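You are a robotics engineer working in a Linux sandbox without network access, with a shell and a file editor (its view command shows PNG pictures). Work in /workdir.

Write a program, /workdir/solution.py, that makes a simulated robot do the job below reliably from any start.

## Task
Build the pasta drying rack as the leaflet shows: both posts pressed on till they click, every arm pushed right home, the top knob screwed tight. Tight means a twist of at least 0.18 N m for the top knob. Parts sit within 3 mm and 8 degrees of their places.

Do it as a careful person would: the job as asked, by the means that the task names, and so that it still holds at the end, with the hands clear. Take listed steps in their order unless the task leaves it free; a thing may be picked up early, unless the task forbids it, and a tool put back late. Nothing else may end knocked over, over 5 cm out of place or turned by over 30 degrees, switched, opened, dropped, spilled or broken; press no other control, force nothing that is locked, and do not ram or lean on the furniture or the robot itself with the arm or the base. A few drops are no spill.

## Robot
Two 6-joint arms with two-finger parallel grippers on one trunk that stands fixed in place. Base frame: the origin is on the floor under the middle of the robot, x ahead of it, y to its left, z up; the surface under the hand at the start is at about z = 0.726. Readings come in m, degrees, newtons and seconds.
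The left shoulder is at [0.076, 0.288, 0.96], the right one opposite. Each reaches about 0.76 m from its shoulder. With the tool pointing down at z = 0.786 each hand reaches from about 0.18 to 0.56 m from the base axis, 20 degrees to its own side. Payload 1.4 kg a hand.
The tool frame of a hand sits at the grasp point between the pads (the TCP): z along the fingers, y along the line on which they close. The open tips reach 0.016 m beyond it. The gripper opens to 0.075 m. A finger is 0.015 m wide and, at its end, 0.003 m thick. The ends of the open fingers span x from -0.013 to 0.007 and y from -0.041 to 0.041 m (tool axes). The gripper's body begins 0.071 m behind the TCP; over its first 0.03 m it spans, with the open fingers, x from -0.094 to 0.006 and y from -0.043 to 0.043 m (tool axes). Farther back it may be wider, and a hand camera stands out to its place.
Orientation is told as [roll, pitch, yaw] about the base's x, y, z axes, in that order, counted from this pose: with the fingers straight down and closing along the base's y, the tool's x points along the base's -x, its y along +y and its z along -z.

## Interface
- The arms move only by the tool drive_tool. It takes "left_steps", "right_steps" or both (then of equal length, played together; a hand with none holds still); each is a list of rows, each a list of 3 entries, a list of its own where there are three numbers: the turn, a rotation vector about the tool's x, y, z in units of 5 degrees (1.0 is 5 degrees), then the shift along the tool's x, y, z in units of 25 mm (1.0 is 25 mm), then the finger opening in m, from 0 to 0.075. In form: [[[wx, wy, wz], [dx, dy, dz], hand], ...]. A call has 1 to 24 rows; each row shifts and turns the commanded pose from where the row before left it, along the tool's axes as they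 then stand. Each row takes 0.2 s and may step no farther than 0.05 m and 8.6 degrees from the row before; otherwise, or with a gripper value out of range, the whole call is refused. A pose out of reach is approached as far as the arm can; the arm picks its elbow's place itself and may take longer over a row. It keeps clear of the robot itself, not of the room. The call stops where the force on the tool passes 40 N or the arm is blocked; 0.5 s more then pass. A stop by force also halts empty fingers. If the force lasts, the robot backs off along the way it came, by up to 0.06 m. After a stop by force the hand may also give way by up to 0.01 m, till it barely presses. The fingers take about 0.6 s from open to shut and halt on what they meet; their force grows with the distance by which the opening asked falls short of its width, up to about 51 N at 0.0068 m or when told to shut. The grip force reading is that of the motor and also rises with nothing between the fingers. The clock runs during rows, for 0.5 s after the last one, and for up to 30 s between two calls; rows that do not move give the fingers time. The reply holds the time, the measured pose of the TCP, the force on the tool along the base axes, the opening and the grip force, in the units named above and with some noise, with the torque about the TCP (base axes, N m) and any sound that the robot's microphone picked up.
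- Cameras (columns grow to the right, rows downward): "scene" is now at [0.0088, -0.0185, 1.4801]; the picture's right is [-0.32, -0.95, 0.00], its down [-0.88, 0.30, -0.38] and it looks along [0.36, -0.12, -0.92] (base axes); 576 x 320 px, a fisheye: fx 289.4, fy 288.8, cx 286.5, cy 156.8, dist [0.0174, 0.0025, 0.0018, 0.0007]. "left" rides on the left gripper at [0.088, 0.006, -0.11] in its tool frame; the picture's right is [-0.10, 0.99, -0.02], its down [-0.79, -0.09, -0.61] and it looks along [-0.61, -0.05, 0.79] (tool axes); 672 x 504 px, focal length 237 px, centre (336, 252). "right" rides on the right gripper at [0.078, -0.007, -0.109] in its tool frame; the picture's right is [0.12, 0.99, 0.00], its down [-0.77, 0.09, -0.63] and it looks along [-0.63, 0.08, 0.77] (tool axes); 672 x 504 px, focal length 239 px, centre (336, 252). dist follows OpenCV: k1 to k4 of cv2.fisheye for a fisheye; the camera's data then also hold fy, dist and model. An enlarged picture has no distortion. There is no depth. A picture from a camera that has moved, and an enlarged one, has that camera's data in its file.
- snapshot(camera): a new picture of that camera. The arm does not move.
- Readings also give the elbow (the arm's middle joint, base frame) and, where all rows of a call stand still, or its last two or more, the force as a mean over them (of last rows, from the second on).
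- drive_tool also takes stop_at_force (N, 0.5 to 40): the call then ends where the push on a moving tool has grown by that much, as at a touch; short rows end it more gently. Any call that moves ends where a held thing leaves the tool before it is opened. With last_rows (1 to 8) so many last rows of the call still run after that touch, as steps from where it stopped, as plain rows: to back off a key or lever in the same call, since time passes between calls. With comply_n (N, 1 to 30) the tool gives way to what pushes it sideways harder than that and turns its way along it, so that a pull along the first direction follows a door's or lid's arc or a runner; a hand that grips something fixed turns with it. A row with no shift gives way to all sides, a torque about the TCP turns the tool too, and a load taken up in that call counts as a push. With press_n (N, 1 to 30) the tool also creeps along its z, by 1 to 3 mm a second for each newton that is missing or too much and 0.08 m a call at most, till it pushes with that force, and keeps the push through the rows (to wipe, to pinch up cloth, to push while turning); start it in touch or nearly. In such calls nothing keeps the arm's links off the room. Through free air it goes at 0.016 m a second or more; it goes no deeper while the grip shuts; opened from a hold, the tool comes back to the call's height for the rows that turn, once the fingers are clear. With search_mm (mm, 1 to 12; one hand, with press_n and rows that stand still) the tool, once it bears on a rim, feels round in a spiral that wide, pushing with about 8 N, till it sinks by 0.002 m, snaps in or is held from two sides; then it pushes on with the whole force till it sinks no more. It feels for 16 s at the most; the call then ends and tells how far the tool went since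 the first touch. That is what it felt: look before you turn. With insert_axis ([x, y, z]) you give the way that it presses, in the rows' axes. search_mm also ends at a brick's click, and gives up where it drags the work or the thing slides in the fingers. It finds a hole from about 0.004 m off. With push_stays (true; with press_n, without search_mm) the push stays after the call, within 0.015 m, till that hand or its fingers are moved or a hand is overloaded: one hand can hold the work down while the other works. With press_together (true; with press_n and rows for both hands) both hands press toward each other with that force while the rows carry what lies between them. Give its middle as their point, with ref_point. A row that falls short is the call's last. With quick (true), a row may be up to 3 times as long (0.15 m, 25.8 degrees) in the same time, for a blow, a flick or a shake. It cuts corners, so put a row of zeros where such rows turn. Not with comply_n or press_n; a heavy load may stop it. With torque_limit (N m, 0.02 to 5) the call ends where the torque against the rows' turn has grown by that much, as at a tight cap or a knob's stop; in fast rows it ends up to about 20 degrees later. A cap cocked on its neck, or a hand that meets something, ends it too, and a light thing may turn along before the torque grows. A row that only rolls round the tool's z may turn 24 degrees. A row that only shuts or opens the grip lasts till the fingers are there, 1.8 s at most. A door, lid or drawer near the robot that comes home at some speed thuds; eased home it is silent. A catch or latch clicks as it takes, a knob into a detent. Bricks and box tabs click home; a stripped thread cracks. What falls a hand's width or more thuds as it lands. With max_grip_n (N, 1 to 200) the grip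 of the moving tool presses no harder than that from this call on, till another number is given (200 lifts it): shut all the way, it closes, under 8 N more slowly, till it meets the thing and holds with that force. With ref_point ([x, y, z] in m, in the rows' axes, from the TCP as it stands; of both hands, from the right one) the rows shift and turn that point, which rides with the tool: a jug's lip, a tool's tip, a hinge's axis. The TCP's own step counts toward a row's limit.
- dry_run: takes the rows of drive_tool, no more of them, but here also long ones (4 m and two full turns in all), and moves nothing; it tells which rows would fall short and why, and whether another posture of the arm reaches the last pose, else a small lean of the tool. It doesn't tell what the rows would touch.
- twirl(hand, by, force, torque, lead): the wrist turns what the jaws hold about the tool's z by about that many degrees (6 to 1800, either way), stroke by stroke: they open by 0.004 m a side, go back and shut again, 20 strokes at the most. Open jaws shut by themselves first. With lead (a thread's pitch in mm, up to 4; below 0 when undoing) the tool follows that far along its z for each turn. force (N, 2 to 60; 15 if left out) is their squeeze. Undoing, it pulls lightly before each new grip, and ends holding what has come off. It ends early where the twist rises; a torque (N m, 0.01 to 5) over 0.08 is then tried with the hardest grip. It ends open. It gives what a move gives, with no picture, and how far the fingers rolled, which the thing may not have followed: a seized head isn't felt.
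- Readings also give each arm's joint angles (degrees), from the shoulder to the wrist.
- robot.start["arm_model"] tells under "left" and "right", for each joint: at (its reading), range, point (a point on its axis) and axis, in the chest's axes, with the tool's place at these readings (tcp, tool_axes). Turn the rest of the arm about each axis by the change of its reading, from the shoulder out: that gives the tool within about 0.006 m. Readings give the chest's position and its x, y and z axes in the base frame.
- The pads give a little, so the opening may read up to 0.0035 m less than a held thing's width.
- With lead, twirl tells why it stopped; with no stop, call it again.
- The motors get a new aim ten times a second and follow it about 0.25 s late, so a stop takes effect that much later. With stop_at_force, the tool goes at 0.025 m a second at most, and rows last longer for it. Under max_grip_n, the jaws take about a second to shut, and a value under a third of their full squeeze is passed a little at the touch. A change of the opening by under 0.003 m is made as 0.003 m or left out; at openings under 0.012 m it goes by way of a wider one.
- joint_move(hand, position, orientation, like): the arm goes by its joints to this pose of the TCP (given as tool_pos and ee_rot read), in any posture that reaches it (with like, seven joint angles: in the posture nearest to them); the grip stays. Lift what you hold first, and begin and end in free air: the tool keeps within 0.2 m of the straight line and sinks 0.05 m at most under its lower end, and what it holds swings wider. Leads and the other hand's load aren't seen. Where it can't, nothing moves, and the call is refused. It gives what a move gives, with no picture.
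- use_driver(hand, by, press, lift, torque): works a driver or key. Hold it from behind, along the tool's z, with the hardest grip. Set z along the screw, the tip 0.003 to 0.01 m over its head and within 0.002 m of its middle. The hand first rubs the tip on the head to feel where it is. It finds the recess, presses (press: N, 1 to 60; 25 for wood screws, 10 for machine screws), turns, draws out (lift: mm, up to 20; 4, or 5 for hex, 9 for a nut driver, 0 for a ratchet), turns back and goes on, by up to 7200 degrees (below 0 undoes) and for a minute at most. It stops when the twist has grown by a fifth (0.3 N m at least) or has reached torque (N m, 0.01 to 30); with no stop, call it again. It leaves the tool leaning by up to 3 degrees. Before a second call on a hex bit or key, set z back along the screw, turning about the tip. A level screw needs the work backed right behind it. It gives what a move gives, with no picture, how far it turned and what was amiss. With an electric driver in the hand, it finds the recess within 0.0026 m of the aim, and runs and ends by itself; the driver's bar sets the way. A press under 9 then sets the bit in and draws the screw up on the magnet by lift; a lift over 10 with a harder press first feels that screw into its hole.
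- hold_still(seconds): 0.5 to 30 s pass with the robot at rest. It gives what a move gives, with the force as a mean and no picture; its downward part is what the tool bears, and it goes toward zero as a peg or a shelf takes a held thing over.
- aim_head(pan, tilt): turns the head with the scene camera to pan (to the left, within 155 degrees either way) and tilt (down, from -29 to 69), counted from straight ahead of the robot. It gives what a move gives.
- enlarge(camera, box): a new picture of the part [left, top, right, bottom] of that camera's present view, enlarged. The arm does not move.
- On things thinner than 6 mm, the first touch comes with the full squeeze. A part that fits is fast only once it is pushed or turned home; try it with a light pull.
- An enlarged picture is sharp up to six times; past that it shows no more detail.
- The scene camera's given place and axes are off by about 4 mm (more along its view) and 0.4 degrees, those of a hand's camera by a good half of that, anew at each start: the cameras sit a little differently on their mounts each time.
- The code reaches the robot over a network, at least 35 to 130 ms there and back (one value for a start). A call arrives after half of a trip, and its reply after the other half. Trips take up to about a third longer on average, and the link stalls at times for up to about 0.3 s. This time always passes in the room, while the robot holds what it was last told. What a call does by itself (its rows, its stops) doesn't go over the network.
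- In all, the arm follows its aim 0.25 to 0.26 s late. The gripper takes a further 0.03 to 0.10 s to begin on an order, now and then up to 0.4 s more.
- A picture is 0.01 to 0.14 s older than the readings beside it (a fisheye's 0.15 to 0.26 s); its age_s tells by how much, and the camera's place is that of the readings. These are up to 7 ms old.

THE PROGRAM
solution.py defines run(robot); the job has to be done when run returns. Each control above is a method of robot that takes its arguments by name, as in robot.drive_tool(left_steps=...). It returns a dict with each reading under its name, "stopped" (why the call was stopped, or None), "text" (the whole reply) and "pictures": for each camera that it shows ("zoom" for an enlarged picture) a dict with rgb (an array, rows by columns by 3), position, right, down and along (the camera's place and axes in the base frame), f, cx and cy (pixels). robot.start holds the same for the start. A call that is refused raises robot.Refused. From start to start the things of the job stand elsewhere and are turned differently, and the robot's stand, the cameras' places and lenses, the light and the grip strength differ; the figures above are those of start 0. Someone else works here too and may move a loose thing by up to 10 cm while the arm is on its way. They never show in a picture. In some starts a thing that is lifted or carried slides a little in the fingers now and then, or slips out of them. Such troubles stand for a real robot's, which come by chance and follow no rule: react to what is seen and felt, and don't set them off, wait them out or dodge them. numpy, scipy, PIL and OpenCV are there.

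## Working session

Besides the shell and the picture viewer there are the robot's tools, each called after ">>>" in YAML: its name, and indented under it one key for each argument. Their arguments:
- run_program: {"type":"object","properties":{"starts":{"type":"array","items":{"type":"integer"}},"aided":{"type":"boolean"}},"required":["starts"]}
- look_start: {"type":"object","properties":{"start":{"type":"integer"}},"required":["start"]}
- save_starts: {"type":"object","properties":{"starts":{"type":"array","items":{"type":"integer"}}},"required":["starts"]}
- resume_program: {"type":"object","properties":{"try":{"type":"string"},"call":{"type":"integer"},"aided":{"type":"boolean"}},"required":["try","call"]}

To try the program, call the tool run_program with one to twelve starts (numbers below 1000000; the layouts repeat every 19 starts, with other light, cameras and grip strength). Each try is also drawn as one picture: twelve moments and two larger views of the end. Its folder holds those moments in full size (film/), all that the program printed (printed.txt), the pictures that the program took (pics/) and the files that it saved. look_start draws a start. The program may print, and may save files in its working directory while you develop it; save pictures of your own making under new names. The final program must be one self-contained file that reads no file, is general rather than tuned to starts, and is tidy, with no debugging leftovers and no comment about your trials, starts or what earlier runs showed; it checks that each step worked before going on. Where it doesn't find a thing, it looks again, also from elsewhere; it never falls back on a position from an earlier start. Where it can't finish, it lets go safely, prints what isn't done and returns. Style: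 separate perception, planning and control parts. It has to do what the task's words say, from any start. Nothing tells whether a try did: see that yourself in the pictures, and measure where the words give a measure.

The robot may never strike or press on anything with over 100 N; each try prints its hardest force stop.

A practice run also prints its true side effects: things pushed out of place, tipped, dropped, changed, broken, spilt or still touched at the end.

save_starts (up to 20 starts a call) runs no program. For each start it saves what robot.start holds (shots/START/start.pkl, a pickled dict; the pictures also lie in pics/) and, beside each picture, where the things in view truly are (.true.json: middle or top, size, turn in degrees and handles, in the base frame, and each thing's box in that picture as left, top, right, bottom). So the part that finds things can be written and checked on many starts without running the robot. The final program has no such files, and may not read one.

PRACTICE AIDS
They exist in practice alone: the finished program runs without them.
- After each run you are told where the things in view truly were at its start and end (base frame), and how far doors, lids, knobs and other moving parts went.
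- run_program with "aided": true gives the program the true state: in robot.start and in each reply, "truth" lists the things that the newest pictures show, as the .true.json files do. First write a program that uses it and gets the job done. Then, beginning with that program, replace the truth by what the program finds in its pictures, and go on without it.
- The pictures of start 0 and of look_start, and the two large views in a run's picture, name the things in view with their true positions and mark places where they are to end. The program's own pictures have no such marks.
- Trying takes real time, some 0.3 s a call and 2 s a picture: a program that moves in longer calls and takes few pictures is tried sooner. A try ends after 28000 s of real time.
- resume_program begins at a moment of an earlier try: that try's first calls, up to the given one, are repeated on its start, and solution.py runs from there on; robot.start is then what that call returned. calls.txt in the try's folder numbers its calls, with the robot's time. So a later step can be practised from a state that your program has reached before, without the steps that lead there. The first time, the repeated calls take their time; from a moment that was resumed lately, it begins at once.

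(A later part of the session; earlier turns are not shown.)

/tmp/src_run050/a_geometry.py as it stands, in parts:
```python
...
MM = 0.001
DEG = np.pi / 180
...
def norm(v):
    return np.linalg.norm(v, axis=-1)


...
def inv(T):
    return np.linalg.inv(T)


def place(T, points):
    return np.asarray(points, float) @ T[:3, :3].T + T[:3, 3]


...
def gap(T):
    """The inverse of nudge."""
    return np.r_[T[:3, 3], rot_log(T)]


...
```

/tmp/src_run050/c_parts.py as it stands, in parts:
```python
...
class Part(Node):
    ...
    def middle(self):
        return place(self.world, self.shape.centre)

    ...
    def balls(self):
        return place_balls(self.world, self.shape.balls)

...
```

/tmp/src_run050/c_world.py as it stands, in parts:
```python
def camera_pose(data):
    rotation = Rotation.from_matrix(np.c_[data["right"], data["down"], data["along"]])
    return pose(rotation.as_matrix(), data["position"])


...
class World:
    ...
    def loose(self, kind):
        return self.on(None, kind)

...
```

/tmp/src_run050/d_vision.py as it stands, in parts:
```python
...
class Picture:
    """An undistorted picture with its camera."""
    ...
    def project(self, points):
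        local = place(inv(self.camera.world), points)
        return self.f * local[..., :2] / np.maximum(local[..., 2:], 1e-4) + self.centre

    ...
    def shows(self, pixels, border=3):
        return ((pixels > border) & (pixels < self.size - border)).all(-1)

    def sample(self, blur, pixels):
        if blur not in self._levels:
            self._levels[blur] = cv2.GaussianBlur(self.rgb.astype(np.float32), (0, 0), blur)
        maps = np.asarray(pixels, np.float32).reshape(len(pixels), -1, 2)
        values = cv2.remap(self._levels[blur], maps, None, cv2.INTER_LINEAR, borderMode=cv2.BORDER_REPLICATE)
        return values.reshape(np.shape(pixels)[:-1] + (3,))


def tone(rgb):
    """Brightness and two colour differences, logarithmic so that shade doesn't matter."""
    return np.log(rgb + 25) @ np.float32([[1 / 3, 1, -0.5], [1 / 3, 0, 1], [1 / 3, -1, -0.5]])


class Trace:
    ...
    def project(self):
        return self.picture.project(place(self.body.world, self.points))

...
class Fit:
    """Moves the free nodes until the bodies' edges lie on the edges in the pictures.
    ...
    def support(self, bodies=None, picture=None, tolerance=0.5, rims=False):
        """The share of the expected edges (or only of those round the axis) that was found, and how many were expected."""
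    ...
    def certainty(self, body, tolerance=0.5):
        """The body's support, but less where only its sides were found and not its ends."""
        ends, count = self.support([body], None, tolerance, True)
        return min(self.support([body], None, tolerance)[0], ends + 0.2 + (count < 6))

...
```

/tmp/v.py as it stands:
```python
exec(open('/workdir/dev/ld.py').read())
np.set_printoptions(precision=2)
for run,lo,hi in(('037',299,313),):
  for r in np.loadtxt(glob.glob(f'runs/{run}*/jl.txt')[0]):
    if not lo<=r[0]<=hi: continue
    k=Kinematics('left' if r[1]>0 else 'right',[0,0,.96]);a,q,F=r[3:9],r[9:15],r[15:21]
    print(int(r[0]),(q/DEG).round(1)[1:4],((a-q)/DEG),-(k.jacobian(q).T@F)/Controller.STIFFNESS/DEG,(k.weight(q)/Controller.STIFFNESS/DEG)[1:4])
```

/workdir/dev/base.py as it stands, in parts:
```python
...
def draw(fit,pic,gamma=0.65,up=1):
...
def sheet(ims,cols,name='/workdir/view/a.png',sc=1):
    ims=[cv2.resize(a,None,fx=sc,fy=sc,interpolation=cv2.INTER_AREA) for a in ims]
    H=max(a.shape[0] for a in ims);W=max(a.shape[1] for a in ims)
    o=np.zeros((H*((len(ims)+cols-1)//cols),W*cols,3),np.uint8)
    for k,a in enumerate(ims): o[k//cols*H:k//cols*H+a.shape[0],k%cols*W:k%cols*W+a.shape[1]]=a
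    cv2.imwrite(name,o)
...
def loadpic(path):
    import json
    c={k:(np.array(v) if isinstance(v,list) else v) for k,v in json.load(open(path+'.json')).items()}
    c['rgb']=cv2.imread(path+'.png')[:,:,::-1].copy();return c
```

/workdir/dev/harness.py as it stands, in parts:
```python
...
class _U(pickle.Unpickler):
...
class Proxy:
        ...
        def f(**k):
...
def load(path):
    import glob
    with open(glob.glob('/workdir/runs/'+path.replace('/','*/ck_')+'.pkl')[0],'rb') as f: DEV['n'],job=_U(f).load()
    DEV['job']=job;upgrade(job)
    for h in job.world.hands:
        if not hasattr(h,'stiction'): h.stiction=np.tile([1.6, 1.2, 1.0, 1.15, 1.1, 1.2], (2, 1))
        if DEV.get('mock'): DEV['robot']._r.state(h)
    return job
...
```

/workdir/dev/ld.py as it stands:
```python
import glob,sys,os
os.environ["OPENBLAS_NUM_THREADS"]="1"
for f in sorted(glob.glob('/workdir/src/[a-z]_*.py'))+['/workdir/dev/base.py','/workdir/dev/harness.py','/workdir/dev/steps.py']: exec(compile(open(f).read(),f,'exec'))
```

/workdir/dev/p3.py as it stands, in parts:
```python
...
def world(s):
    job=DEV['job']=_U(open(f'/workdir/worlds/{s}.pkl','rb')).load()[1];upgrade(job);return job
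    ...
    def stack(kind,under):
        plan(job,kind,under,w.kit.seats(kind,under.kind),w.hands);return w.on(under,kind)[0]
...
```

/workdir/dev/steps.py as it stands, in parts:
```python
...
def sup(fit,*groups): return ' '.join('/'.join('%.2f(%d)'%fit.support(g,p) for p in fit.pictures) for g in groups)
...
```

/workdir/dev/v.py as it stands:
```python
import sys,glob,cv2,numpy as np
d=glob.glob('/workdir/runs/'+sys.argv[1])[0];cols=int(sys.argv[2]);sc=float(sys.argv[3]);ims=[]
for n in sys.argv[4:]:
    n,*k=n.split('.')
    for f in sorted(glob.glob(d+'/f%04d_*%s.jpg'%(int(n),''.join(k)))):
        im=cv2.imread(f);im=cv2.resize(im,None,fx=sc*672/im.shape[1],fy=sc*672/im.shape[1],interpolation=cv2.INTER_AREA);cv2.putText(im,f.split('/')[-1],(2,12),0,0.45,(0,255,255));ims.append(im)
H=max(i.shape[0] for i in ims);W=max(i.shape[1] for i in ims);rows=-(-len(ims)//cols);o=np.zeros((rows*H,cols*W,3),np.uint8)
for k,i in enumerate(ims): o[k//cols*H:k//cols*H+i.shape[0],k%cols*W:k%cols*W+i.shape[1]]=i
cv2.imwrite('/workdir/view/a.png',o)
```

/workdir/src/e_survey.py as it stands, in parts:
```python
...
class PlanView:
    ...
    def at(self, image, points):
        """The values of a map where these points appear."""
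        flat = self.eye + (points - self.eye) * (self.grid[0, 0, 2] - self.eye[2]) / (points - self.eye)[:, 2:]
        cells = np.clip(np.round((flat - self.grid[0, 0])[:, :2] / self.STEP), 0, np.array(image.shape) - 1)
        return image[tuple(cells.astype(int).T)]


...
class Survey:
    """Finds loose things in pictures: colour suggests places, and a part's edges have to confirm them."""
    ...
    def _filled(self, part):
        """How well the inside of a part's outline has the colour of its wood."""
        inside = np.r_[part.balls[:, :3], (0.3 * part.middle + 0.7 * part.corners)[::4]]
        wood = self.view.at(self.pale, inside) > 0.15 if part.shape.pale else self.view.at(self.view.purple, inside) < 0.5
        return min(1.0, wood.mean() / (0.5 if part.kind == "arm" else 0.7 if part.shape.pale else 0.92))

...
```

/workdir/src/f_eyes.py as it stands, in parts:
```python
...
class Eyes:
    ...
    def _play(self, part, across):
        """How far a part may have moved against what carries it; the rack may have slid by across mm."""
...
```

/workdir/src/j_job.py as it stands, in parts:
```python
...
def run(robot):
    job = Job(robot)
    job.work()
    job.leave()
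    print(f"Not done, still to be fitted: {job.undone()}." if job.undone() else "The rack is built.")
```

```bash
cd /workdir && cat dev/r4.py; cat dev/base.py | head -60; cat dev/steps.py
```

```text
exec(open('/workdir/dev/mock.py').read().split("if __name__")[0])
import json
log=lambda *a:print('   ',*a)
for ck in sys.argv[1:]:
    job=load(ck);w=job.world;m=Mock()
    fs=sorted(glob.glob('runs/'+ck.split('/')[0]+'*/pics/*_zoom.png'),key=lambda f:int(f.split('/')[-1].split('_')[0]))
    P=[loadpic(f[:-4]) for f in fs[-12:]];P=[p for p in P if p['position'][2]>1.4 and abs(p['f']-P[-4]['f'])<0.2*p['f']][-7:]
    P=P[:6] if len(P)>6 and '113' not in ck else P[-6:]
    for h in w.hands:
        T=job.planner.rest_pose(h);m.st[h.name]={'T':T,'q':h.kinematics.inverse(T),'w':0.075}
    for h in w.hands: h.update(m.reply())
    job.eyes.tiles=lambda:[Picture(c,w.scene) for c in P]
    if job.skills.latest and job.skills.latest[0].part.parent is None: w.forget(job.skills.latest[0].part)
    print(ck,len(P),job.eyes.missing(),w.foot.middle);t=time.time()
    try: job.eyes.resurvey()
    except Trouble as e: print(e)
    print(job.eyes.missing(),len(w.rack),w.foot.middle,time.time()-t)
    f=Fit(job.eyes.tiles(),w.parts+[w.board],{w.board:spread(.1,.1)},w.bodies()).run()
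    sheet([draw(f,p) for p in f.pictures[::2]+f.pictures[1::2]],3,sc=0.7)
import time, pickle, os
np.set_printoptions(precision=3,suppress=True,linewidth=170)
def TP(p,e=(0,0,0)): return read_pose({'a_ee_rot':e,'a_tool_pos':p},'a')
def rpy_of(T): return Rotation.from_matrix(T[:3,:3]@np.diag([-1.,1,-1])).as_euler('xyz',degrees=True)
def proj(c,P):
    P=np.atleast_2d(P)-c['position'];x,y,z=P@c['right'],P@c['down'],P@c['along']
    if c.get('model')=='fisheye':
        r=np.hypot(x,y);th=np.arctan2(r,z);k=c['dist'];td=th*(1+k[0]*th**2+k[1]*th**4+k[2]*th**6+k[3]*th**8)
        return np.c_[c['cx']+c['f']*td*x/r,c['cy']+c['fy']*td*y/r]
    return np.c_[c['cx']+c['f']*x/z,c['cy']+c['f']*y/z]
def campose(c): return pose(Rotation.from_matrix(np.c_[c['right'],c['down'],c['along']]).as_matrix(),c['position'])
def draw(fit,pic,gamma=0.65,up=1):
    im=(255*(pic.rgb[:,:,::-1]/255.)**gamma).astype(np.uint8).copy()
    if up!=1: im=cv2.resize(im,None,fx=up,fy=up,interpolation=cv2.INTER_CUBIC)
    for t in fit.traces:
        if t.picture is pic:
            tr=t.match(np.hypot(0.5*t.per_mm,2.0))[1] if hasattr(t,'values') else np.ones(len(t))
            for p,w in zip(t.project(),tr):
                cv2.circle(im,tuple(int(round(x*8)) for x in np.clip((p+0.5)*up-0.5,-5000,5000)),7,(0,255,0) if w>0.25 else (0,0,255),-1,cv2.LINE_AA,3)
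    return im
def sheet(ims,cols,name='/workdir/view/a.png',sc=1):
    ims=[cv2.resize(a,None,fx=sc,fy=sc,interpolation=cv2.INTER_AREA) for a in ims]
    H=max(a.shape[0] for a in ims);W=max(a.shape[1] for a in ims)
    o=np.zeros((H*((len(ims)+cols-1)//cols),W*cols,3),np.uint8)
    for k,a in enumerate(ims): o[k//cols*H:k//cols*H+a.shape[0],k%cols*W:k%cols*W+a.shape[1]]=a
    cv2.imwrite(name,o)
def truth(s):
    import json
    th={}
    for c in ['scene','left','right']:
        for t in json.load(open(f'/workdir/shots/{s%19}/pics/000_{c}.true.json'))['things']: th[(t['name'],tuple(t['centre']))]=t
    return list(th.values())
def loadpic(path):
    import json
    c={k:(np.array(v) if isinstance(v,list) else v) for k,v in json.load(open(path+'.json')).items()}
    c['rgb']=cv2.imread(path+'.png')[:,:,::-1].copy();return c
def st(h):
    say(h.name[0],'p',(h.tool.world[:3,3]/MM).round(1),'F',h.force,'w %.1f'%(h.width/MM),'q',(h.joints/DEG).round())
def sup(fit,*groups): return ' '.join('/'.join('%.2f(%d)'%fit.support(g,p) for p in fit.pictures) for g in groups)
def radii(job):
    r=job.link.robot.snapshot(camera='scene');t=r.get('truth') or []
    t=t['things'] if isinstance(t,dict) else t
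    up=[x for x in t if x['centre'][2]>0.86]
    hubs=[np.array(x['centre']) for x in up if 'hub' in x['name']]
    if hubs: log('truth',hubs[0],*['%.1f/%.0f'%(1e3*norm((x['centre']-hubs[0])[:2]),1e3*(x['centre'][2]-hubs[0][2])) for x in up if 'arm' in x['name']])
Mate.aside=np.zeros(3)
def upgrade(job):
    job.world.__dict__.setdefault("mirages",[])
    w=job.world
    for h in w.hands: h.__dict__.setdefault('flex',np.zeros(6));h.__dict__.setdefault('mate',None);h.tool.shape=Hand(h.name,job.link.start).tool.shape;h.fingers[0].shape=finger_shape(1);h.fingers[1].shape=finger_shape(-1)
    w.kit.resize(w.kit.mm/MM)
    for p in w.parts:
        p.__dict__.setdefault('clicked',False)
        if not hasattr(p,'home'):
            p.seat,p.home=None,False
            if isinstance(p.parent,Part): p.seat=min(w.kit.seats(p.kind,p.parent.kind),key=lambda S:norm(gap(inv(S)@p.local)));p.home=True
    if not hasattr(job,'skills'): job.skills=Skills(w,job.eyes,job.planner,job.control);job.site=None
    job.planner.__dict__.setdefault('failed',[]);job.skills.__dict__.setdefault('latest',[])
def retry(job,f,n=4):
    for k in range(n):
        try:
            if k: job.recover(k==1)
            return f()
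        except Trouble as t: say('trouble:',t)
    raise SystemExit
```

```bash
cd /workdir && cat >> dev/base.py <<'EOF'
def zoom(run,n):
    "the picture that call n of a run took"
    import glob
    d=glob.glob('/workdir/runs/'+run)[0]
    calls=[int(l.split()[0]) for l in open(d+'/calls.txt') if 'enlarge' in l]
    fs=sorted(glob.glob(d+'/pics/*_zoom.png'),key=lambda f:int(f.split('/')[-1].split('_')[0]))
    return loadpic(fs[calls.index(n)][:-4])
EOF
cat > dev/q1.py <<'EOF'
exec(open('dev/ld.py').read())
job=load('050_start192/trouble218');w=job.world
j2=load('050_start192/pair5')
P=[Picture(zoom('050_start192',n),w.scene) for n in range(230,236)]
w.head.local=camera_pose(zoom('050_start192',230))
real=[p for p in w.loose('arm') if p.middle[1]>0.35]
mir=j2.world.loose('arm')[-1]
ims=[]
for p in real+[mir]:
    fit=Fit(P,[p],{p:4*job.eyes._play(p,2)},w.parts+[w.plate]).run()
    S=Survey(w,P)
    print(p.middle,sup(fit,[p]),fit.certainty(p),fit.support([p],rims=True),S._filled(p),S.view.at(S.pale,p.balls[:,:3]).round(2))
    pic=max(P,key=lambda q:fit.support([p],q)[1]);ims.append(draw(fit,pic))
sheet(ims,3,sc=0.9)
EOF
python dev/q1.py
```

```text
[0.283 0.37  0.742] 0.00(0)/0.99(129)/0.00(0)/0.00(0)/0.00(0)/0.00(0) 0.9944730583463945 (np.float64(0.9756940484924531), np.float64(29.431485986709596)) 1.0 [0.7 0.7 0.7 0.7 0.7 0.7 0.7 0.7 0.7 0.7 0.7 0.7 0.7 0.7 0.7 0.7 0.7 0.7 0.7 0.7 0.7]
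[0.276 0.41  0.742] 0.00(0)/0.84(133)/0.00(0)/0.00(0)/0.00(0)/0.00(0) 0.6034704074670363 (np.float64(0.4034704074670362), np.float64(33.0)) 1.0 [0.7  0.7  0.7  0.7  0.7  0.7  0.7  0.7  0.7  0.7  0.7  0.7  0.7  0.7  0.7  0.7  0.7  0.7  0.7  0.7  0.52]
[0.259 0.446 0.742] 0.00(0)/0.97(106)/0.00(0)/0.00(0)/0.00(0)/0.00(0) 0.9660119886114987 (np.float64(1.0), np.float64(13.8)) 1.0 [0.   0.04 0.25 0.7  0.7  0.7  0.7  0.7  0.7  0.7  0.7  0.7  0.7  0.7  0.7  0.7  0.7  0.7  0.7  0.7  0.7 ]
[0.248 0.484 0.742] 0.00(0)/0.96(96)/0.00(0)/0.00(0)/0.00(0)/0.00(0) 0.9616919235612285 (np.float64(1.0000000000000002), np.float64(14.099999999999998)) 1.0 [0.03 0.01 0.03 0.03 0.35 0.7  0.7  0.7  0.7  0.7  0.7  0.7  0.7  0.7  0.7  0.7  0.7  0.7  0.7  0.7  0.7 ]
[ 0.203 -0.084  0.724] 0.00(0)/0.00(0)/0.00(0)/0.71(64)/0.00(0)/0.00(0) 0.7055176115802045 (np.float64(0.6226814953993485), np.float64(14.13169686794281)) 1.0 [0.52 0.53 0.52 0.52 0.54 0.53 0.53 0.54 0.51 0.5  0.52 0.52 0.51 0.5  0.5  0.51 0.04 0.01 0.   0.   0.  ]
```

View /workdir/view/a.png

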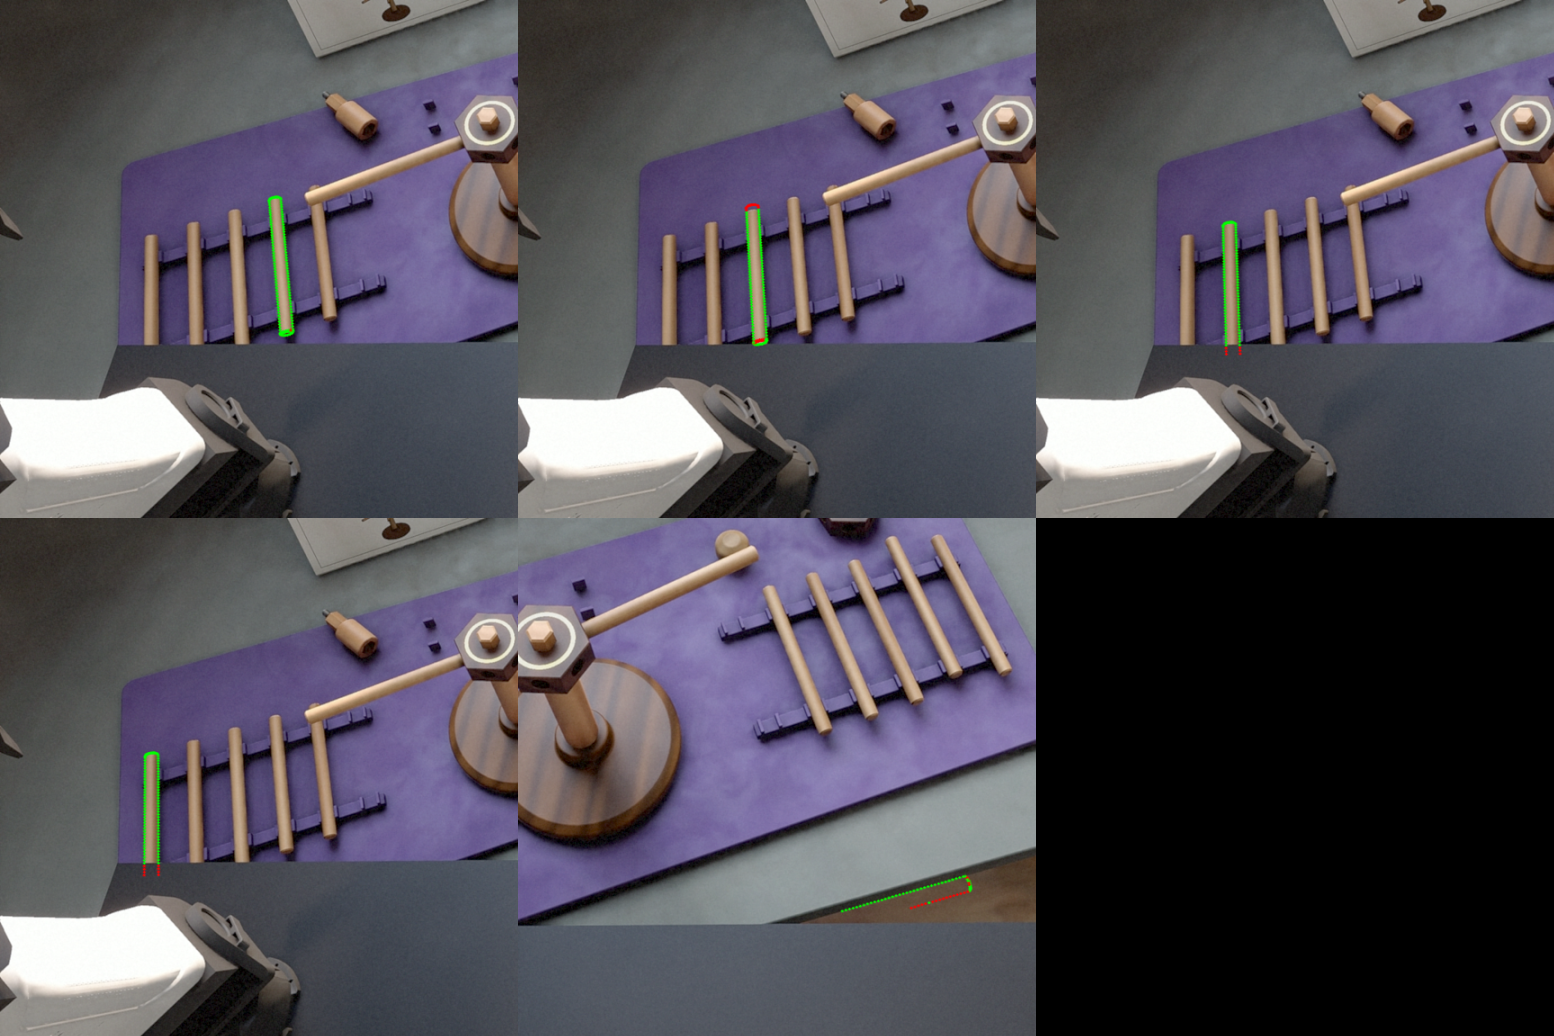

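```bash
cd /workdir && cat > dev/q1.py <<'EOF'
exec(open('dev/ld.py').read())
ims=[]
for s in (190,191,192,193,194,195,198,199):
    run='050_start%d'%s
    job=load(run+'/cal');w=job.world
    calls=[int(l.split()[0]) for l in open('runs/'+run+'/calls.txt') if 'enlarge' in l][:6]
    w.head.local=camera_pose(zoom(run,calls[0]))
    out=[]
    for n in calls[1::2]:
        p=Picture(zoom(run,n),w.scene)
        xs=np.arange(0.13,0.2,0.0005);ys=np.arange(-0.38,0.38,0.01)
        G=np.stack(np.meshgrid(xs,ys,[-0.07],indexing='ij'),-1)[:,:,0]
        px=p.project(place(w.plate.world,G));ok=p.shows(px).all(0)
        if ok.sum()<3: continue
        c=tone(p.sample(1.0,px))[:,ok];g=np.median(norm(c[2:]-c[:-2]),1)
        out.append((round(ys[ok].mean(),2),round(xs[1+g.argmax()]*1000,1)))
    print(s,w.plate.world[:3,3],out)
EOF
python dev/q1.py | sed 's/np.float64//g'; cat src/b_shapes.py | sed -n 1,104p | grep -n -A14 "def hides"
```

```text
190 [ 0.   -0.    0.96] [((0.25), (153.0)), ((0.01), (153.5)), ((-0.25), (153.5))]
191 [-0.    0.    0.96] [((0.25), (158.0)), ((0.0), (156.0)), ((-0.25), (154.5))]
192 [-0.    0.    0.96] [((0.25), (167.5)), ((-0.01), (161.5)), ((-0.26), (192.5))]
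193 [ 0.   -0.    0.96] [((0.25), (162.5)), ((-0.0), (160.5)), ((-0.25), (157.5))]
194 [ 0.   -0.    0.96] [((0.25), (157.5)), ((0.0), (152.5)), ((-0.25), (146.0))]
195 [0.   0.   0.96] [((0.25), (164.0)), ((0.0), (157.0)), ((-0.25), (150.5))]
198 [0.   0.   0.96] [((0.25), (148.5)), ((0.01), (153.0)), ((-0.25), (139.0))]
199 [0.   0.   0.96] [((0.25), (171.5)), ((-0.0), (158.5)), ((-0.25), (155.0))]
89:    def hides(self, eye, points, margin):
90-        """Which points lie behind or within this body when it is grown by the margin."""
91-        hidden = np.zeros(len(points), bool)
92-        if norm(np.cross(unit(points - eye), self.centre - eye)).min() > self.radius + margin:
93-            return hidden
94-        for planes in self.pieces:
95-            at_eye = planes[:, :3] @ eye + planes[:, 3] - margin
96-            if at_eye.max() < 0:
97-                continue
98-            slope = (points - eye) @ planes[:, :3].T + 1e-12
99-            t = -at_eye / slope
100-            enter = np.where(slope < 0, t, 0).max(1)
101-            hidden |= enter < np.where(slope > 0, t, 1).min(1).clip(max=1)
102-        return hidden
103-
```

```bash
cd /workdir && cat dev/p3.py; time A=1 python dev/p3.py 6 2>&1 | cut -c1-900
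```

```text
exec(open('/workdir/dev/ld.py').read())
def world(s):
    job=DEV['job']=_U(open(f'/workdir/worlds/{s}.pkl','rb')).load()[1];upgrade(job);return job
def tilt(G): return np.arctan2(-G[2,0],G[2,2])/DEG%360
def nm(h): return '%s%d/%.0f'%(h.hand.name[0],round(tilt(h.grasp)),h.cost) if h else 'NONE'
O=[]
def relay(s,h): h.part.world=h.goal;O.append(h.part.kind[0]+'('+nm(h)+')'+'^'*int(h.goal[2,2]>.7))
def plan(job,kind,under,seats,hands):
    w=job.world
    try: h=job.provide(kind,Errand.onto(under,kind,seats,hands));p=h.part
    except Trouble: h=None;p=w.loose(kind)[0]
    p.parent=under;p.seat=p.local=seats[0];p.home=True
    m=kind=='arm' and h and -14*np.log(job.planner.crowding(h.hand,h.grasp[None])[0]/4)
    if kind!='arm' and not os.environ.get('A') or not h or kind=='arm' and(h.cost>5 or m<22): O.append(kind[0].upper()+':'+nm(h)+('@%.0f[%.0f]'%(h.grasp[2,3]/MM,m) if m else ''))
if __name__=='__main__':
  Skills.relay=relay
  for s in map(int,sys.argv[1:]):
    job=world(s);w=job.world;job.site=job.planner.site();O.clear();t0=time.time()
    job.place_foot()
    def stack(kind,under):
        plan(job,kind,under,w.kit.seats(kind,under.kind),w.hands);return w.on(under,kind)[0]
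    def arms(hub):
        for k in range(3):
            w.foot.world=w.foot.world@turn(2,heading(job.site[:3,1])-heading(hub.world[:3,0])-k*np.pi/3)
            for hand,hole in zip(w.hands,(k,k+3)): plan(job,'arm',hub,[w.kit.seats('arm','hub')[hole]],[hand])
    post=stack('long post',w.foot);hub=stack('hub',post);job.clear_site();arms(hub);stub=stack('short post',post);arms(stack('hub',stub));stack('knob',stub)
    print(s,*O,'%.0fs'%(time.time()-t0),flush=True)
6 f(r180/1)^ l(l250/4) A:l110/5@101[36] a(r100/18) a(r80/8) A:l240/7@91[44] k(r190/1)^ 195s
real	3m15.992s
user	3m4.324s
sys	0m11.406s
```

```bash
cd /workdir && dev/lg 050_start198 | awk -F'[# ]' '$2>=415 && $2<=612' | grep -v -E "creep| lean " | cut -c1-150; python dev/v.py 050_start198 4 0.55 432 512 546 577
```

```text
#415 look 0.82(84)/0.93(634) 1.00(31)/0.85(15) [0.2 -1.1 17.6 -0.1 1.1 0. ] doubt 0.31 [325.5 61.5 742.4]
#420 look 0.90(79)/0.94(636) 1.00(30)/0.79(15) [0.5 1. 17.6 0.2 1. 0.6] doubt 0.30 [325.8 61.6 742.4]
#424 look 0.87(82)/0.93(635) 1.00(30)/0.80(15) [-0. 0.4 16.9 0.1 1.3 0.5] doubt 0.30 [325.4 61.5 742.5]
#432 look 0.57(90)/0.94(618) 1.00(21)/0.00(0) [-3.1 0.6 8.7 -0.6 0.8 0.2] doubt 2.19 [325.7 61.8 742.4]
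#448 rack 0.79(686)/0.92(824)/0.92(764) [328. 68.1 742.4] lon0.7 arm1.5(0.95,0.86,19) arm0.3 arm0.4 arm2.1(0.79,0.59,29) hub0.5
#452 pair True [0.2 0.1 2.1 0.3 -0.2 -0. ] [-0. 0.1 1.5 0.6 -0.9 -0. ]
#452 checkpoint pair7 t=1066 cpu=73
#452 face 61.93561861934981 [-1.414 -3.291 -0. ]
#452 hold hub left 0.4 17.3 tilt 150 70 [0.328 0.068 0.898]
#456 rack 0.87(831)/0.94(673) [328.1 68.1 742.4] lon0.6 arm0.7 arm0.6 arm0.3 arm2.1 hub0.4
#459 take hub (([-0.1, 0.2, 0.9, 0.2, -0.5, 0. ]), 0.0517)
#466 rack 0.93(807)/0.93(447) [326.3 63.9 742.3] lon0.6 arm0.7 arm0.6 arm0.9 arm1.6 hub0.0
#468 face 0.8445310786679171 [-0.04 1.183 -0. ]
#468 hold arm left 3.6 84.2 tilt 115 29 [0.295 0.298 0.741]
#470 hold arm right 1.9 92.4 tilt 260 29 [0.348 -0.152 0.741]
#473 locate arm 0.99(128) 0.98(366) 0.99 [-2.1 0.2 -0.6 -0.2 -0.2 -0.3]
#474 locate arm 0.99(129) 0.98(344) 0.99 [0.2 -0.9 0.1 0.4 -0. 0. ]
#478 take arm (([0.7, 0.7, 0.7, 0.4, 0. , -0.2]), 0.0101) (([0. , -0.3, -0.4, 0. , -0.3, -0. ]), 0.0099)
#480 in hand arm 0.95 [-2.6 0.1 0.8 0. 1.7 0. ]
#481 in hand arm 0.94 [0.1 -0.3 -0. 0. 0.2 -0.2]
#484 in hand arm 0.97 [-0.7 -0.1 0. 0. 0.5 -0.1]
#487 in hand arm 0.93 [-0.3 -0.1 0.4 -0.1 -0.3 0.1]
#489 look 0.91(279)/0.94(848) 1.00(54)/0.97(67) [2.6 -0.9 39.1 0.1 -2.4 -0.4] doubt 0.67 [326. 63.7 742.3]
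#500 look 0.96(414)/0.95(831) 1.00(66)/0.95(64) [1.1 -1.1 17.4 -0.2 -0.8 0.4] doubt 0.33 [326.3 64. 742.3]
#503 look 0.95(421)/0.95(833) 0.99(65)/0.96(64) [0.4 -0.4 16.9 0.2 -0.5 0.4] doubt 0.33 [326.3 64. 742.3]
#510 look 0.96(477)/0.94(804) 1.00(50)/1.00(49) [1.1 -0.1 10.5 -0.3 0.3 0.3] doubt 0.71 [325.8 62.2 742.4]
#512 look 0.69(96)/0.95(820) 1.00(26)/0.85(19) [5.1 -1.5 41.4 0.2 -0.8 -0.9] doubt 0.33 [325.8 62.2 742.4]
#520 look 0.54(87)/0.95(759) 1.00(29)/0.45(14) [-3.6 -0. 17.7 0.1 1.1 -0. ] doubt 0.31 [325.7 62.3 742.4]
#526 look 0.51(92)/0.95(756) 1.00(27)/0.32(14) [-2.5 0.3 17.3 -0. 1.4 -0. ] doubt 0.34 [325.3 62.1 742.4]
#534 look 0.49(96)/0.95(753) 1.00(25)/0.72(7) [-1.9 -0.6 15.5 -0.1 1. 0.4] doubt 0.30 [325.3 62.1 742.5]
#538 look 0.50(98)/0.95(757) 1.00(29)/0.35(11) [-2. -0.6 16.7 0. 1. 0.2] doubt 0.32 [325.3 62.1 742.5]
#547 look 0.46(89)/0.95(743) 1.00(20)/0.00(0) [-2.3 -0.5 13.7 0.5 0.2 -0.5] doubt 2.23 [325.8 62.9 742.4]
#553 look 0.50(95)/0.96(734) 1.00(20)/0.00(0) [-2.1 0.5 12.1 0.3 -0. -0.2] doubt 2.18 [325.8 63. 742.4]
#558 look 0.54(97)/0.95(755) 1.00(27)/0.38(14) [-3.5 0.5 19.8 -0.2 1.4 -0.1] doubt 0.34 [325.4 63. 742.4]
#563 look 0.45(89)/0.95(748) 0.99(27)/0.50(10) [-3.4 -0.6 17.2 -0.2 0.9 0.6] doubt 0.38 [325.4 63. 742.4]
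#568 look 0.44(96)/0.95(746) 1.00(27)/0.39(10) [-3.2 4.5 15. 0.6 0.8 1.2] doubt 0.45 [325.4 63. 742.4]
#571 look 0.50(97)/0.96(743) 1.00(27)/0.42(8) [-1. -0.1 14.8 -0.8 0.5 0.6] doubt 0.42 [325.4 63. 742.4]
#577 look 0.49(95)/0.95(729) 1.00(18)/0.00(0) [-1. 0.1 9.4 -0.1 0.1 -0. ] doubt 2.19 [325.8 63.2 742.4]
#579 drive_tool {'left hand out of reach, approached as far as the arm can': 'row 2 (row 2: the arm would meet the other arm; short by 0.005 m and 1.0
#581 Trouble: a pose was out of reach
#581 checkpoint trouble581 t=1355 cpu=82
#597 find turn [0.37 0.37 0.37 0.38 0.44 0.48 0.74 0.74 0.51 0.44 0.39 0.4 0.37 0.36 0.37]
#597 gone arm 0.03 205
#597 recovered {}
#597 face 3.5218795784035217 [4.499 -7.015 -0. ]
#597 hold arm right 1.0 95.0 tilt 240 29 [0.339 -0.011 0.745]
#600 locate arm 0.80(126) 0.82(578) 0.71 [4.9 -0.1 -2.7 -0.2 0.2 0. ]
#602 take arm (([0.8, 0.3, -1.1, 0.1, 0.1, 0.1]), 0.0099)
#604 in hand arm 0.88 [-5.4 -2.2 0.1 -0.7 2.1 -0.5]
#607 in hand arm 0.96 [-4.5 1.1 -0.4 0.5 2.2 0.1]
#609 look 0.94(162)/0.95(877) 1.00(32)/0.93(40) [0.1 -1.2 41.3 0.8 2.2 -0.2] doubt 0.25 [322.3 71.9 742.3]
```

View /workdir/view/a.png

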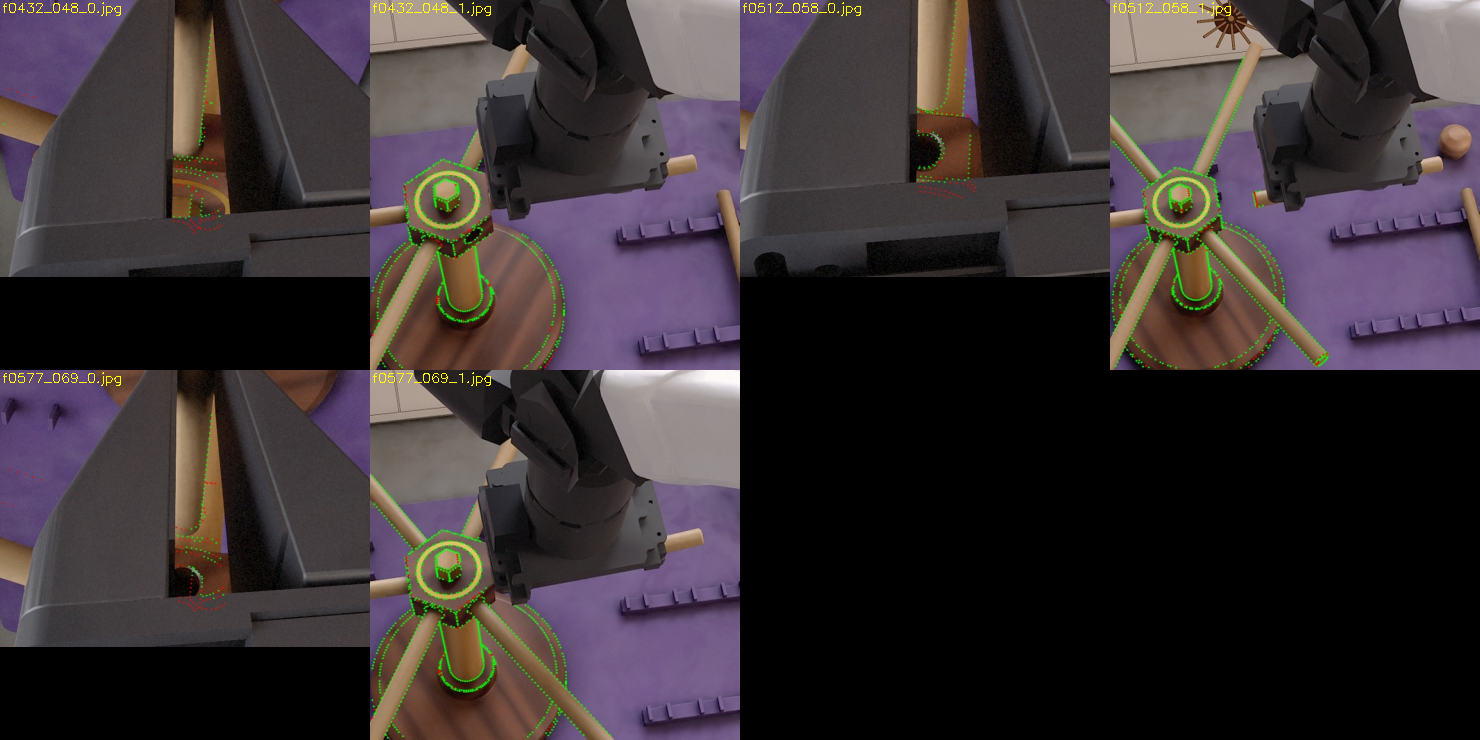

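```bash
cd /workdir && cat > dev/w5.py <<'EOF'
exec(open('dev/ld.py').read())
import re
R=[]
for d in sorted(glob.glob('runs/%s*'%sys.argv[1])):
    looks={int(l.split()[0][1:]) for l in open(d+'/dev.txt') if ' look ' in l}
    for f in sorted(glob.glob(d+'/k*.pkl')):
        n=int(f.split('/k')[-1][:4])
        if n not in looks: continue
        fit,w=_U(open(f,'rb')).load()
        h=[h for h in w.hands if h.camera is fit.pictures[0].camera][0];p=h.held;G=inv(p.local)
        R.append((d[5:],n,p.kind,np.arctan2(-G[2,0],G[2,2])/DEG%360,norm(gap(h.tool.local)[:3])/MM,norm(gap(h.tool.local)[3:])/DEG,*[x for g in (w.rack,[p]) for q in fit.pictures for x in fit.support(g,q)]))
pickle.dump(R,open('/tmp/w5_%s.pkl'%sys.argv[1],'wb'))
EOF
time python dev/w5.py 050; cat > dev/w6.py <<'EOF'
import pickle,sys,numpy as np
R=pickle.load(open('/tmp/w5_%s.pkl'%sys.argv[1],'rb'));A=np.array([r[3:] for r in R]);np.set_printoptions(precision=2,suppress=True,linewidth=150)
print(len(R));print('shift',np.percentile(A[:,1],[50,90,99,100]),'turn',np.percentile(A[:,2],[50,90,99,100]))
for r in R:
    if r[4]>9 or r[5]>2.5 or any(r[k]<0.6 and r[k+1]>12 for k in (6,8,10,12)): print(*r[:3],np.array(r[3:]))
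EOF
python dev/w6.py 050
```

```text
722
shift [ 2.88  5.42  9.08 16.7 ] turn [0.51 0.98 2.43 4.51]
050_start190 925 knob [136.     6.09   1.64   0.44 710.81   0.34 887.76   0.99  43.45   0.     0.  ]
050_start191 226 arm [211.6    2.68   0.76   0.82 231.6    0.93 563.52   0.68  82.25   0.34  74.3 ]
050_start191 229 arm [211.78   2.98   0.86   0.82 231.55   0.93 564.39   0.69  81.39   0.4   74.3 ]
050_start191 252 arm [212.1    3.2    0.91   0.81 213.03   0.93 563.72   0.68  79.62   0.46  74.3 ]
050_start191 255 arm [212.18   3.15   0.9    0.81 213.25   0.93 564.65   0.68  75.87   0.47  74.3 ]
050_start192 747 short post [144.74   2.32   0.33   0.92 454.14   0.93 483.68   0.58  85.13   0.     0.  ]
050_start192 958 arm [ 208.23    1.51    0.23    0.94  465.72    0.92 1211.33    0.96  130.72    0.24   62.48]
050_start192 963 arm [ 208.21    1.15    0.41    0.94  411.98    0.92 1133.09    0.96  130.66    0.21   58.17]
050_start192 971 arm [ 208.33    1.05    0.47    0.94  401.11    0.92 1134.37    0.96  130.26    0.23   58.53]
050_start192 976 arm [ 208.52    2.08    0.41    0.89  377.68    0.92 1126.83    0.97  127.63    0.22   40.43]
050_start193 951 knob [137.17   3.66   0.93   0.39 718.59   0.32 592.25   0.81  47.3    0.     0.  ]
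050_start194 989 knob [144.92   4.25   0.33   0.37 752.16   0.45 935.88   1.    52.4    0.     0.  ]
050_start195 932 knob [ 134.15    4.2     1.28    0.39  752.52    0.39 1071.18    0.91   40.9     0.      0.  ]
050_start198 432 arm [260.17   1.84   0.86   0.57  90.71   0.94 618.05   1.    21.36   0.     0.  ]
050_start198 520 arm [259.69   2.65   0.77   0.54  87.06   0.95 759.46   1.    29.23   0.45  14.68]
050_start198 526 arm [259.73   3.48   1.32   0.51  92.94   0.95 756.35   1.    27.8    0.32  14.05]
050_start198 534 arm [259.71   4.79   1.7    0.49  96.64   0.95 753.57   1.    25.32   0.72   7.38]
050_start198 538 arm [259.74   6.43   1.98   0.5   98.52   0.95 757.67   1.    29.55   0.35  11.71]
050_start198 547 arm [259.75   7.5    2.41   0.46  89.14   0.95 743.28   1.    20.55   0.     0.  ]
050_start198 553 arm [259.74   9.63   2.8    0.5   95.48   0.96 734.34   1.    20.62   0.     0.  ]
050_start198 558 arm [259.82  11.48   3.23   0.54  97.26   0.95 755.43   1.    27.44   0.38  14.78]
050_start198 563 arm [259.86  13.66   3.79   0.45  89.16   0.95 748.72   0.99  27.6    0.5   10.21]
050_start198 568 arm [259.83  15.47   4.26   0.44  96.05   0.95 746.02   1.    27.57   0.39  10.2 ]
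050_start198 571 arm [259.79  16.44   4.43   0.5   97.6    0.96 743.76   1.    27.7    0.42   8.15]
050_start198 577 arm [259.8   16.7    4.51   0.49  95.51   0.95 729.2    1.    18.31   0.     0.  ]
050_start198 1086 knob [140.28   5.31   1.83   0.45 690.8    0.33 996.16   0.98  47.2    0.     0.  ]
050_start199 967 knob [ 137.31    7.28    0.55    0.37  657.96    0.42 1013.43    0.96   37.39    0.      0.  ]
050_start200 324 arm [240.58   9.15   1.86   0.71 120.53   0.84 588.07   0.92  50.33   0.9   23.46]
050_start200 330 arm [240.64   9.3    2.22   0.7  117.67   0.8  585.05   0.91  49.6    0.93  22.9 ]
050_start200 344 arm [240.59   7.74   2.52   0.67 122.19   0.85 588.1    0.92  50.18   0.94  21.19]
050_start200 1138 knob [143.26   1.75   0.42   0.35 739.97   0.35 853.39   0.81  52.91   0.     0.  ]
050_start206 90 long post [120.17   3.22   0.53   0.07 195.     0.26 235.8    0.92 109.12   0.91 190.65]
050_start206 93 long post [120.05   3.51   0.52   0.06 194.     0.29 235.8    0.92 108.     0.92 191.53]
050_start208 898 knob [135.05   3.93   1.37   0.49 690.82   0.51 980.9    0.98  55.9    1.     7.42]
real	0m5.739s
user	0m1.925s
sys	0m0.861s
```

```bash
cd /workdir && dev/lg 050_start200 | awk -F'[# ]' '$2>=150 && $2<=380' | grep -v -E "creep| lean " | cut -c1-150; python dev/v.py 050_start200 4 0.55 324 344
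```

```text
#156 rack 0.94(282)/0.91(260) [354.1 -35.3 750.7] lon0.1 hub0.3(0.95,0.97,174)
#158 checkpoint hub3 t=496 cpu=98
#158 face -13.077712466511102 [1.953 1.863 -0. ]
#158 hold hub left 0.1 17.2 tilt 140 71 [0.354 -0.035 0.908]
#162 rack 0.93(284)/0.85(143) [353.9 -35.4 750.7] lon0.1 hub0.3
#165 take hub (([0.7, 0.4, 0.9, 0.1, 0.1, 0.6]), 0.0524)
#171 rack 0.91(283)/0.89(164) [357.8 -35.5 750.7] lon0.1 hub0.1
#173 face -0.2348074739305711 [-2.007 2.109 -0. ]
#173 hold arm left 1.0 96.6 tilt 240 29 [0.384 0.108 0.749]
#175 hold arm right 1.5 95.4 tilt 250 29 [0.377 -0.196 0.749]
#178 locate arm 0.99(116) 0.94(474) 0.99 [-2. 2.6 1.9 0.3 -0.4 0.2]
#179 locate arm 0.98(127) 0.97(468) 0.98 [-1.3 -2.2 -0.8 0.1 -0.5 0.2]
#183 take arm (([-0.3, 1.2, -0.2, 0.4, 0.2, -0.2]), 0.01) (([-0.3, -0.7, -0.8, -0.2, -0.1, -0. ]), 0.01)
#185 in hand arm 0.86 [-0.4 0.5 1.5 0.3 -0.3 0.1]
#186 in hand arm 0.94 [-0.5 -0.4 0.2 -0.2 -0.1 -0. ]
#190 in hand arm 0.89 [-0.4 -0. 0.7 0. -0. -0. ]
#194 in hand arm 0.95 [-0.5 0.1 1. 0. -0.2 0.1]
#196 look 0.88(129)/0.93(576) 0.74(54)/0.94(47) [-2.5 -2.6 40.5 -0.5 0.3 -0.4] doubt 0.27 [357.2 -35.9 750.7]
#200 look 0.65(106)/0.94(576) 0.91(54)/0.95(39) [0.5 2. 17.6 0.5 -0.7 -0.4] doubt 0.36 [357. -36. 750.8]
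#209 look 0.88(117)/0.94(572) 0.97(54)/0.95(36) [0. -0.1 17.3 -0.6 -0.2 0.3] doubt 0.25 [356.9 -36. 750.9]
#217 look 0.88(110)/0.94(577) 0.99(40)/1.00(24) [2. -0.1 12.3 1.6 0. 0. ] doubt 1.61 [357.3 -36.2 751. ]
#222 look 0.89(113)/0.93(575) 0.99(43)/1.00(25) [2.5 -0.1 14.1 1.9 -0.4 0.1] doubt 1.57 [356.8 -38. 751. ]
#231 look 0.65(112)/0.91(584) 0.87(52)/0.92(30) [0.6 -0. 14.6 0.8 0.6 0.2] doubt 0.41 [357.5 -33.3 751.1]
#236 look 0.77(113)/0.93(576) 0.92(52)/0.91(33) [0.5 0. 15.8 1.5 0.3 0.3] doubt 0.37 [358.3 -37. 751.1]
#242 look 0.79(109)/0.93(573) 0.92(53)/0.96(28) [0.3 0.2 14.5 1.2 0.5 -0.5] doubt 0.31 [358.8 -47.1 751.2]
#245 look 0.69(110)/0.92(575) 0.92(51)/0.92(31) [-0.8 -0.1 15.8 1.3 0.7 0.6] doubt 0.38 [357.6 -44.9 751.2]
#250 look 0.73(110)/0.92(575) 0.94(50)/0.95(22) [0.2 -0.3 14.8 1. 0.4 0.3] doubt 0.41 [358.7 -47.6 751.2]
#255 look 0.77(110)/0.93(573) 0.97(44)/0.94(17) [0.8 -0.3 14.3 0.9 -0.1 0. ] doubt 0.83 [359.6 -53.2 751.2]
#264 look 0.76(106)/0.91(574) 0.94(47)/0.95(18) [1.1 0.3 14.8 -0. 0.2 0.1] doubt 0.96 [360. -50.4 751.3]
#268 look 0.74(110)/0.90(575) 0.87(51)/0.93(25) [0.6 0.3 15.6 -0.2 0.2 0.4] doubt 0.39 [359.8 -48.1 751.4]
#274 look 0.71(108)/0.91(576) 0.89(51)/0.94(18) [0.9 0.3 15.2 -0. -0.1 0.2] doubt 0.44 [359.9 -53.5 751.5]
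#280 look 0.77(108)/0.89(577) 0.88(51)/0.91(17) [0.8 0.3 15.4 -0.3 0.2 -0.1] doubt 0.43 [361.2 -59.9 751.6]
#291 look 0.73(115)/0.94(573) 0.93(49)/0.95(17) [-1.7 -0.2 14.7 0.6 -0.3 -0.6] doubt 0.60 [362.2 -57.7 751.5]
#297 look 0.82(109)/0.93(572) 0.99(41)/0.96(13) [-0.2 -0.4 14.3 0.7 -1.3 -0.9] doubt 1.19 [363. -54. 751.4]
#301 look 0.75(108)/0.92(576) 0.99(42)/0.91(14) [0. -0.2 14.1 0.2 -0.2 -0.5] doubt 0.84 [364.3 -58.2 751.4]
#307 look 0.69(107)/0.93(578) 0.99(42)/1.00(13) [-0.4 -0.2 13.7 -0.2 -0.2 -0.1] doubt 1.61 [365.9 -60.6 751.4]
#311 look 0.75(115)/0.89(586) 0.86(52)/0.91(22) [2.5 0.3 15.6 -1. 0.2 -0.1] doubt 0.45 [363.7 -59. 751.5]
#319 look 0.67(118)/0.86(587) 0.90(50)/0.89(22) [1.5 0.3 15.7 -1. -0. -1.3] doubt 0.39 [366. -57.3 751.6]
#324 look 0.71(120)/0.84(588) 0.92(50)/0.90(23) [1.3 0.2 15.9 -1. 0.4 -1.1] doubt 0.36 [365.6 -55.1 751.7]
#330 look 0.70(117)/0.80(585) 0.91(49)/0.93(22) [1.2 0.1 15.9 -1.5 0. -1.5] doubt 0.35 [364.9 -54.2 751.8]
#338 find turn [0.71 0.72 0.71 0.71 0.73 0.74 0.77 0.77 0.76 0.72 0.7 0.68 0.66 0.67 0.67]
#338 look 0.66(121)/0.80(595) 0.92(51)/0.92(23) [1.1 0.1 15.9 -1.3 0.1 -0.4] doubt 0.33 [365.6 -59.9 752. ]
#344 look 0.67(122)/0.85(588) 0.92(50)/0.94(21) [1.4 0.1 15.5 -0.6 -0.6 0.3] doubt 0.41 [365.5 -60.6 752. ]
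#344 Trouble: the arm doesn't go in
#344 checkpoint trouble344 t=925 cpu=109
#359 find turn [0.26 0.27 0.26 0.27 0.26 0.27 0.27 0.25 0.26 0.26 0.26 0.27 0.27 0.26 0.26]
#359 find turn [0.72 0.72 0.72 0.73 0.72 0.73 0.73 0.74 0.73 0.72 0.72 0.72 0.72 0.73 0.73 0.74 0.75 0.75 0.73 0.73 0.74 0.74 0.75 0.75 0.76 0.75 0.73
#359 recovered {}
#359 face -19.23821737968502 [-51.855 -53.278 -0. ]
#363 in hand arm 0.83 [-2.1 -0.2 0.8 0.1 -0.1 -0.2]
#367 in hand arm 0.93 [-0.1 -0.1 0.5 -0. -0.2 0. ]
#369 look 0.80(123)/0.93(575) 0.98(54)/0.95(46) [-7.2 -6. 43. -0.2 0.5 0.2] doubt 0.35 [405.9 18.8 751.6]
#380 look 0.70(112)/0.94(578) 0.92(53)/0.91(37) [-0.4 0.5 18.2 -0.7 0.3 0.5] doubt 0.33 [406.4 19. 751.5]
```

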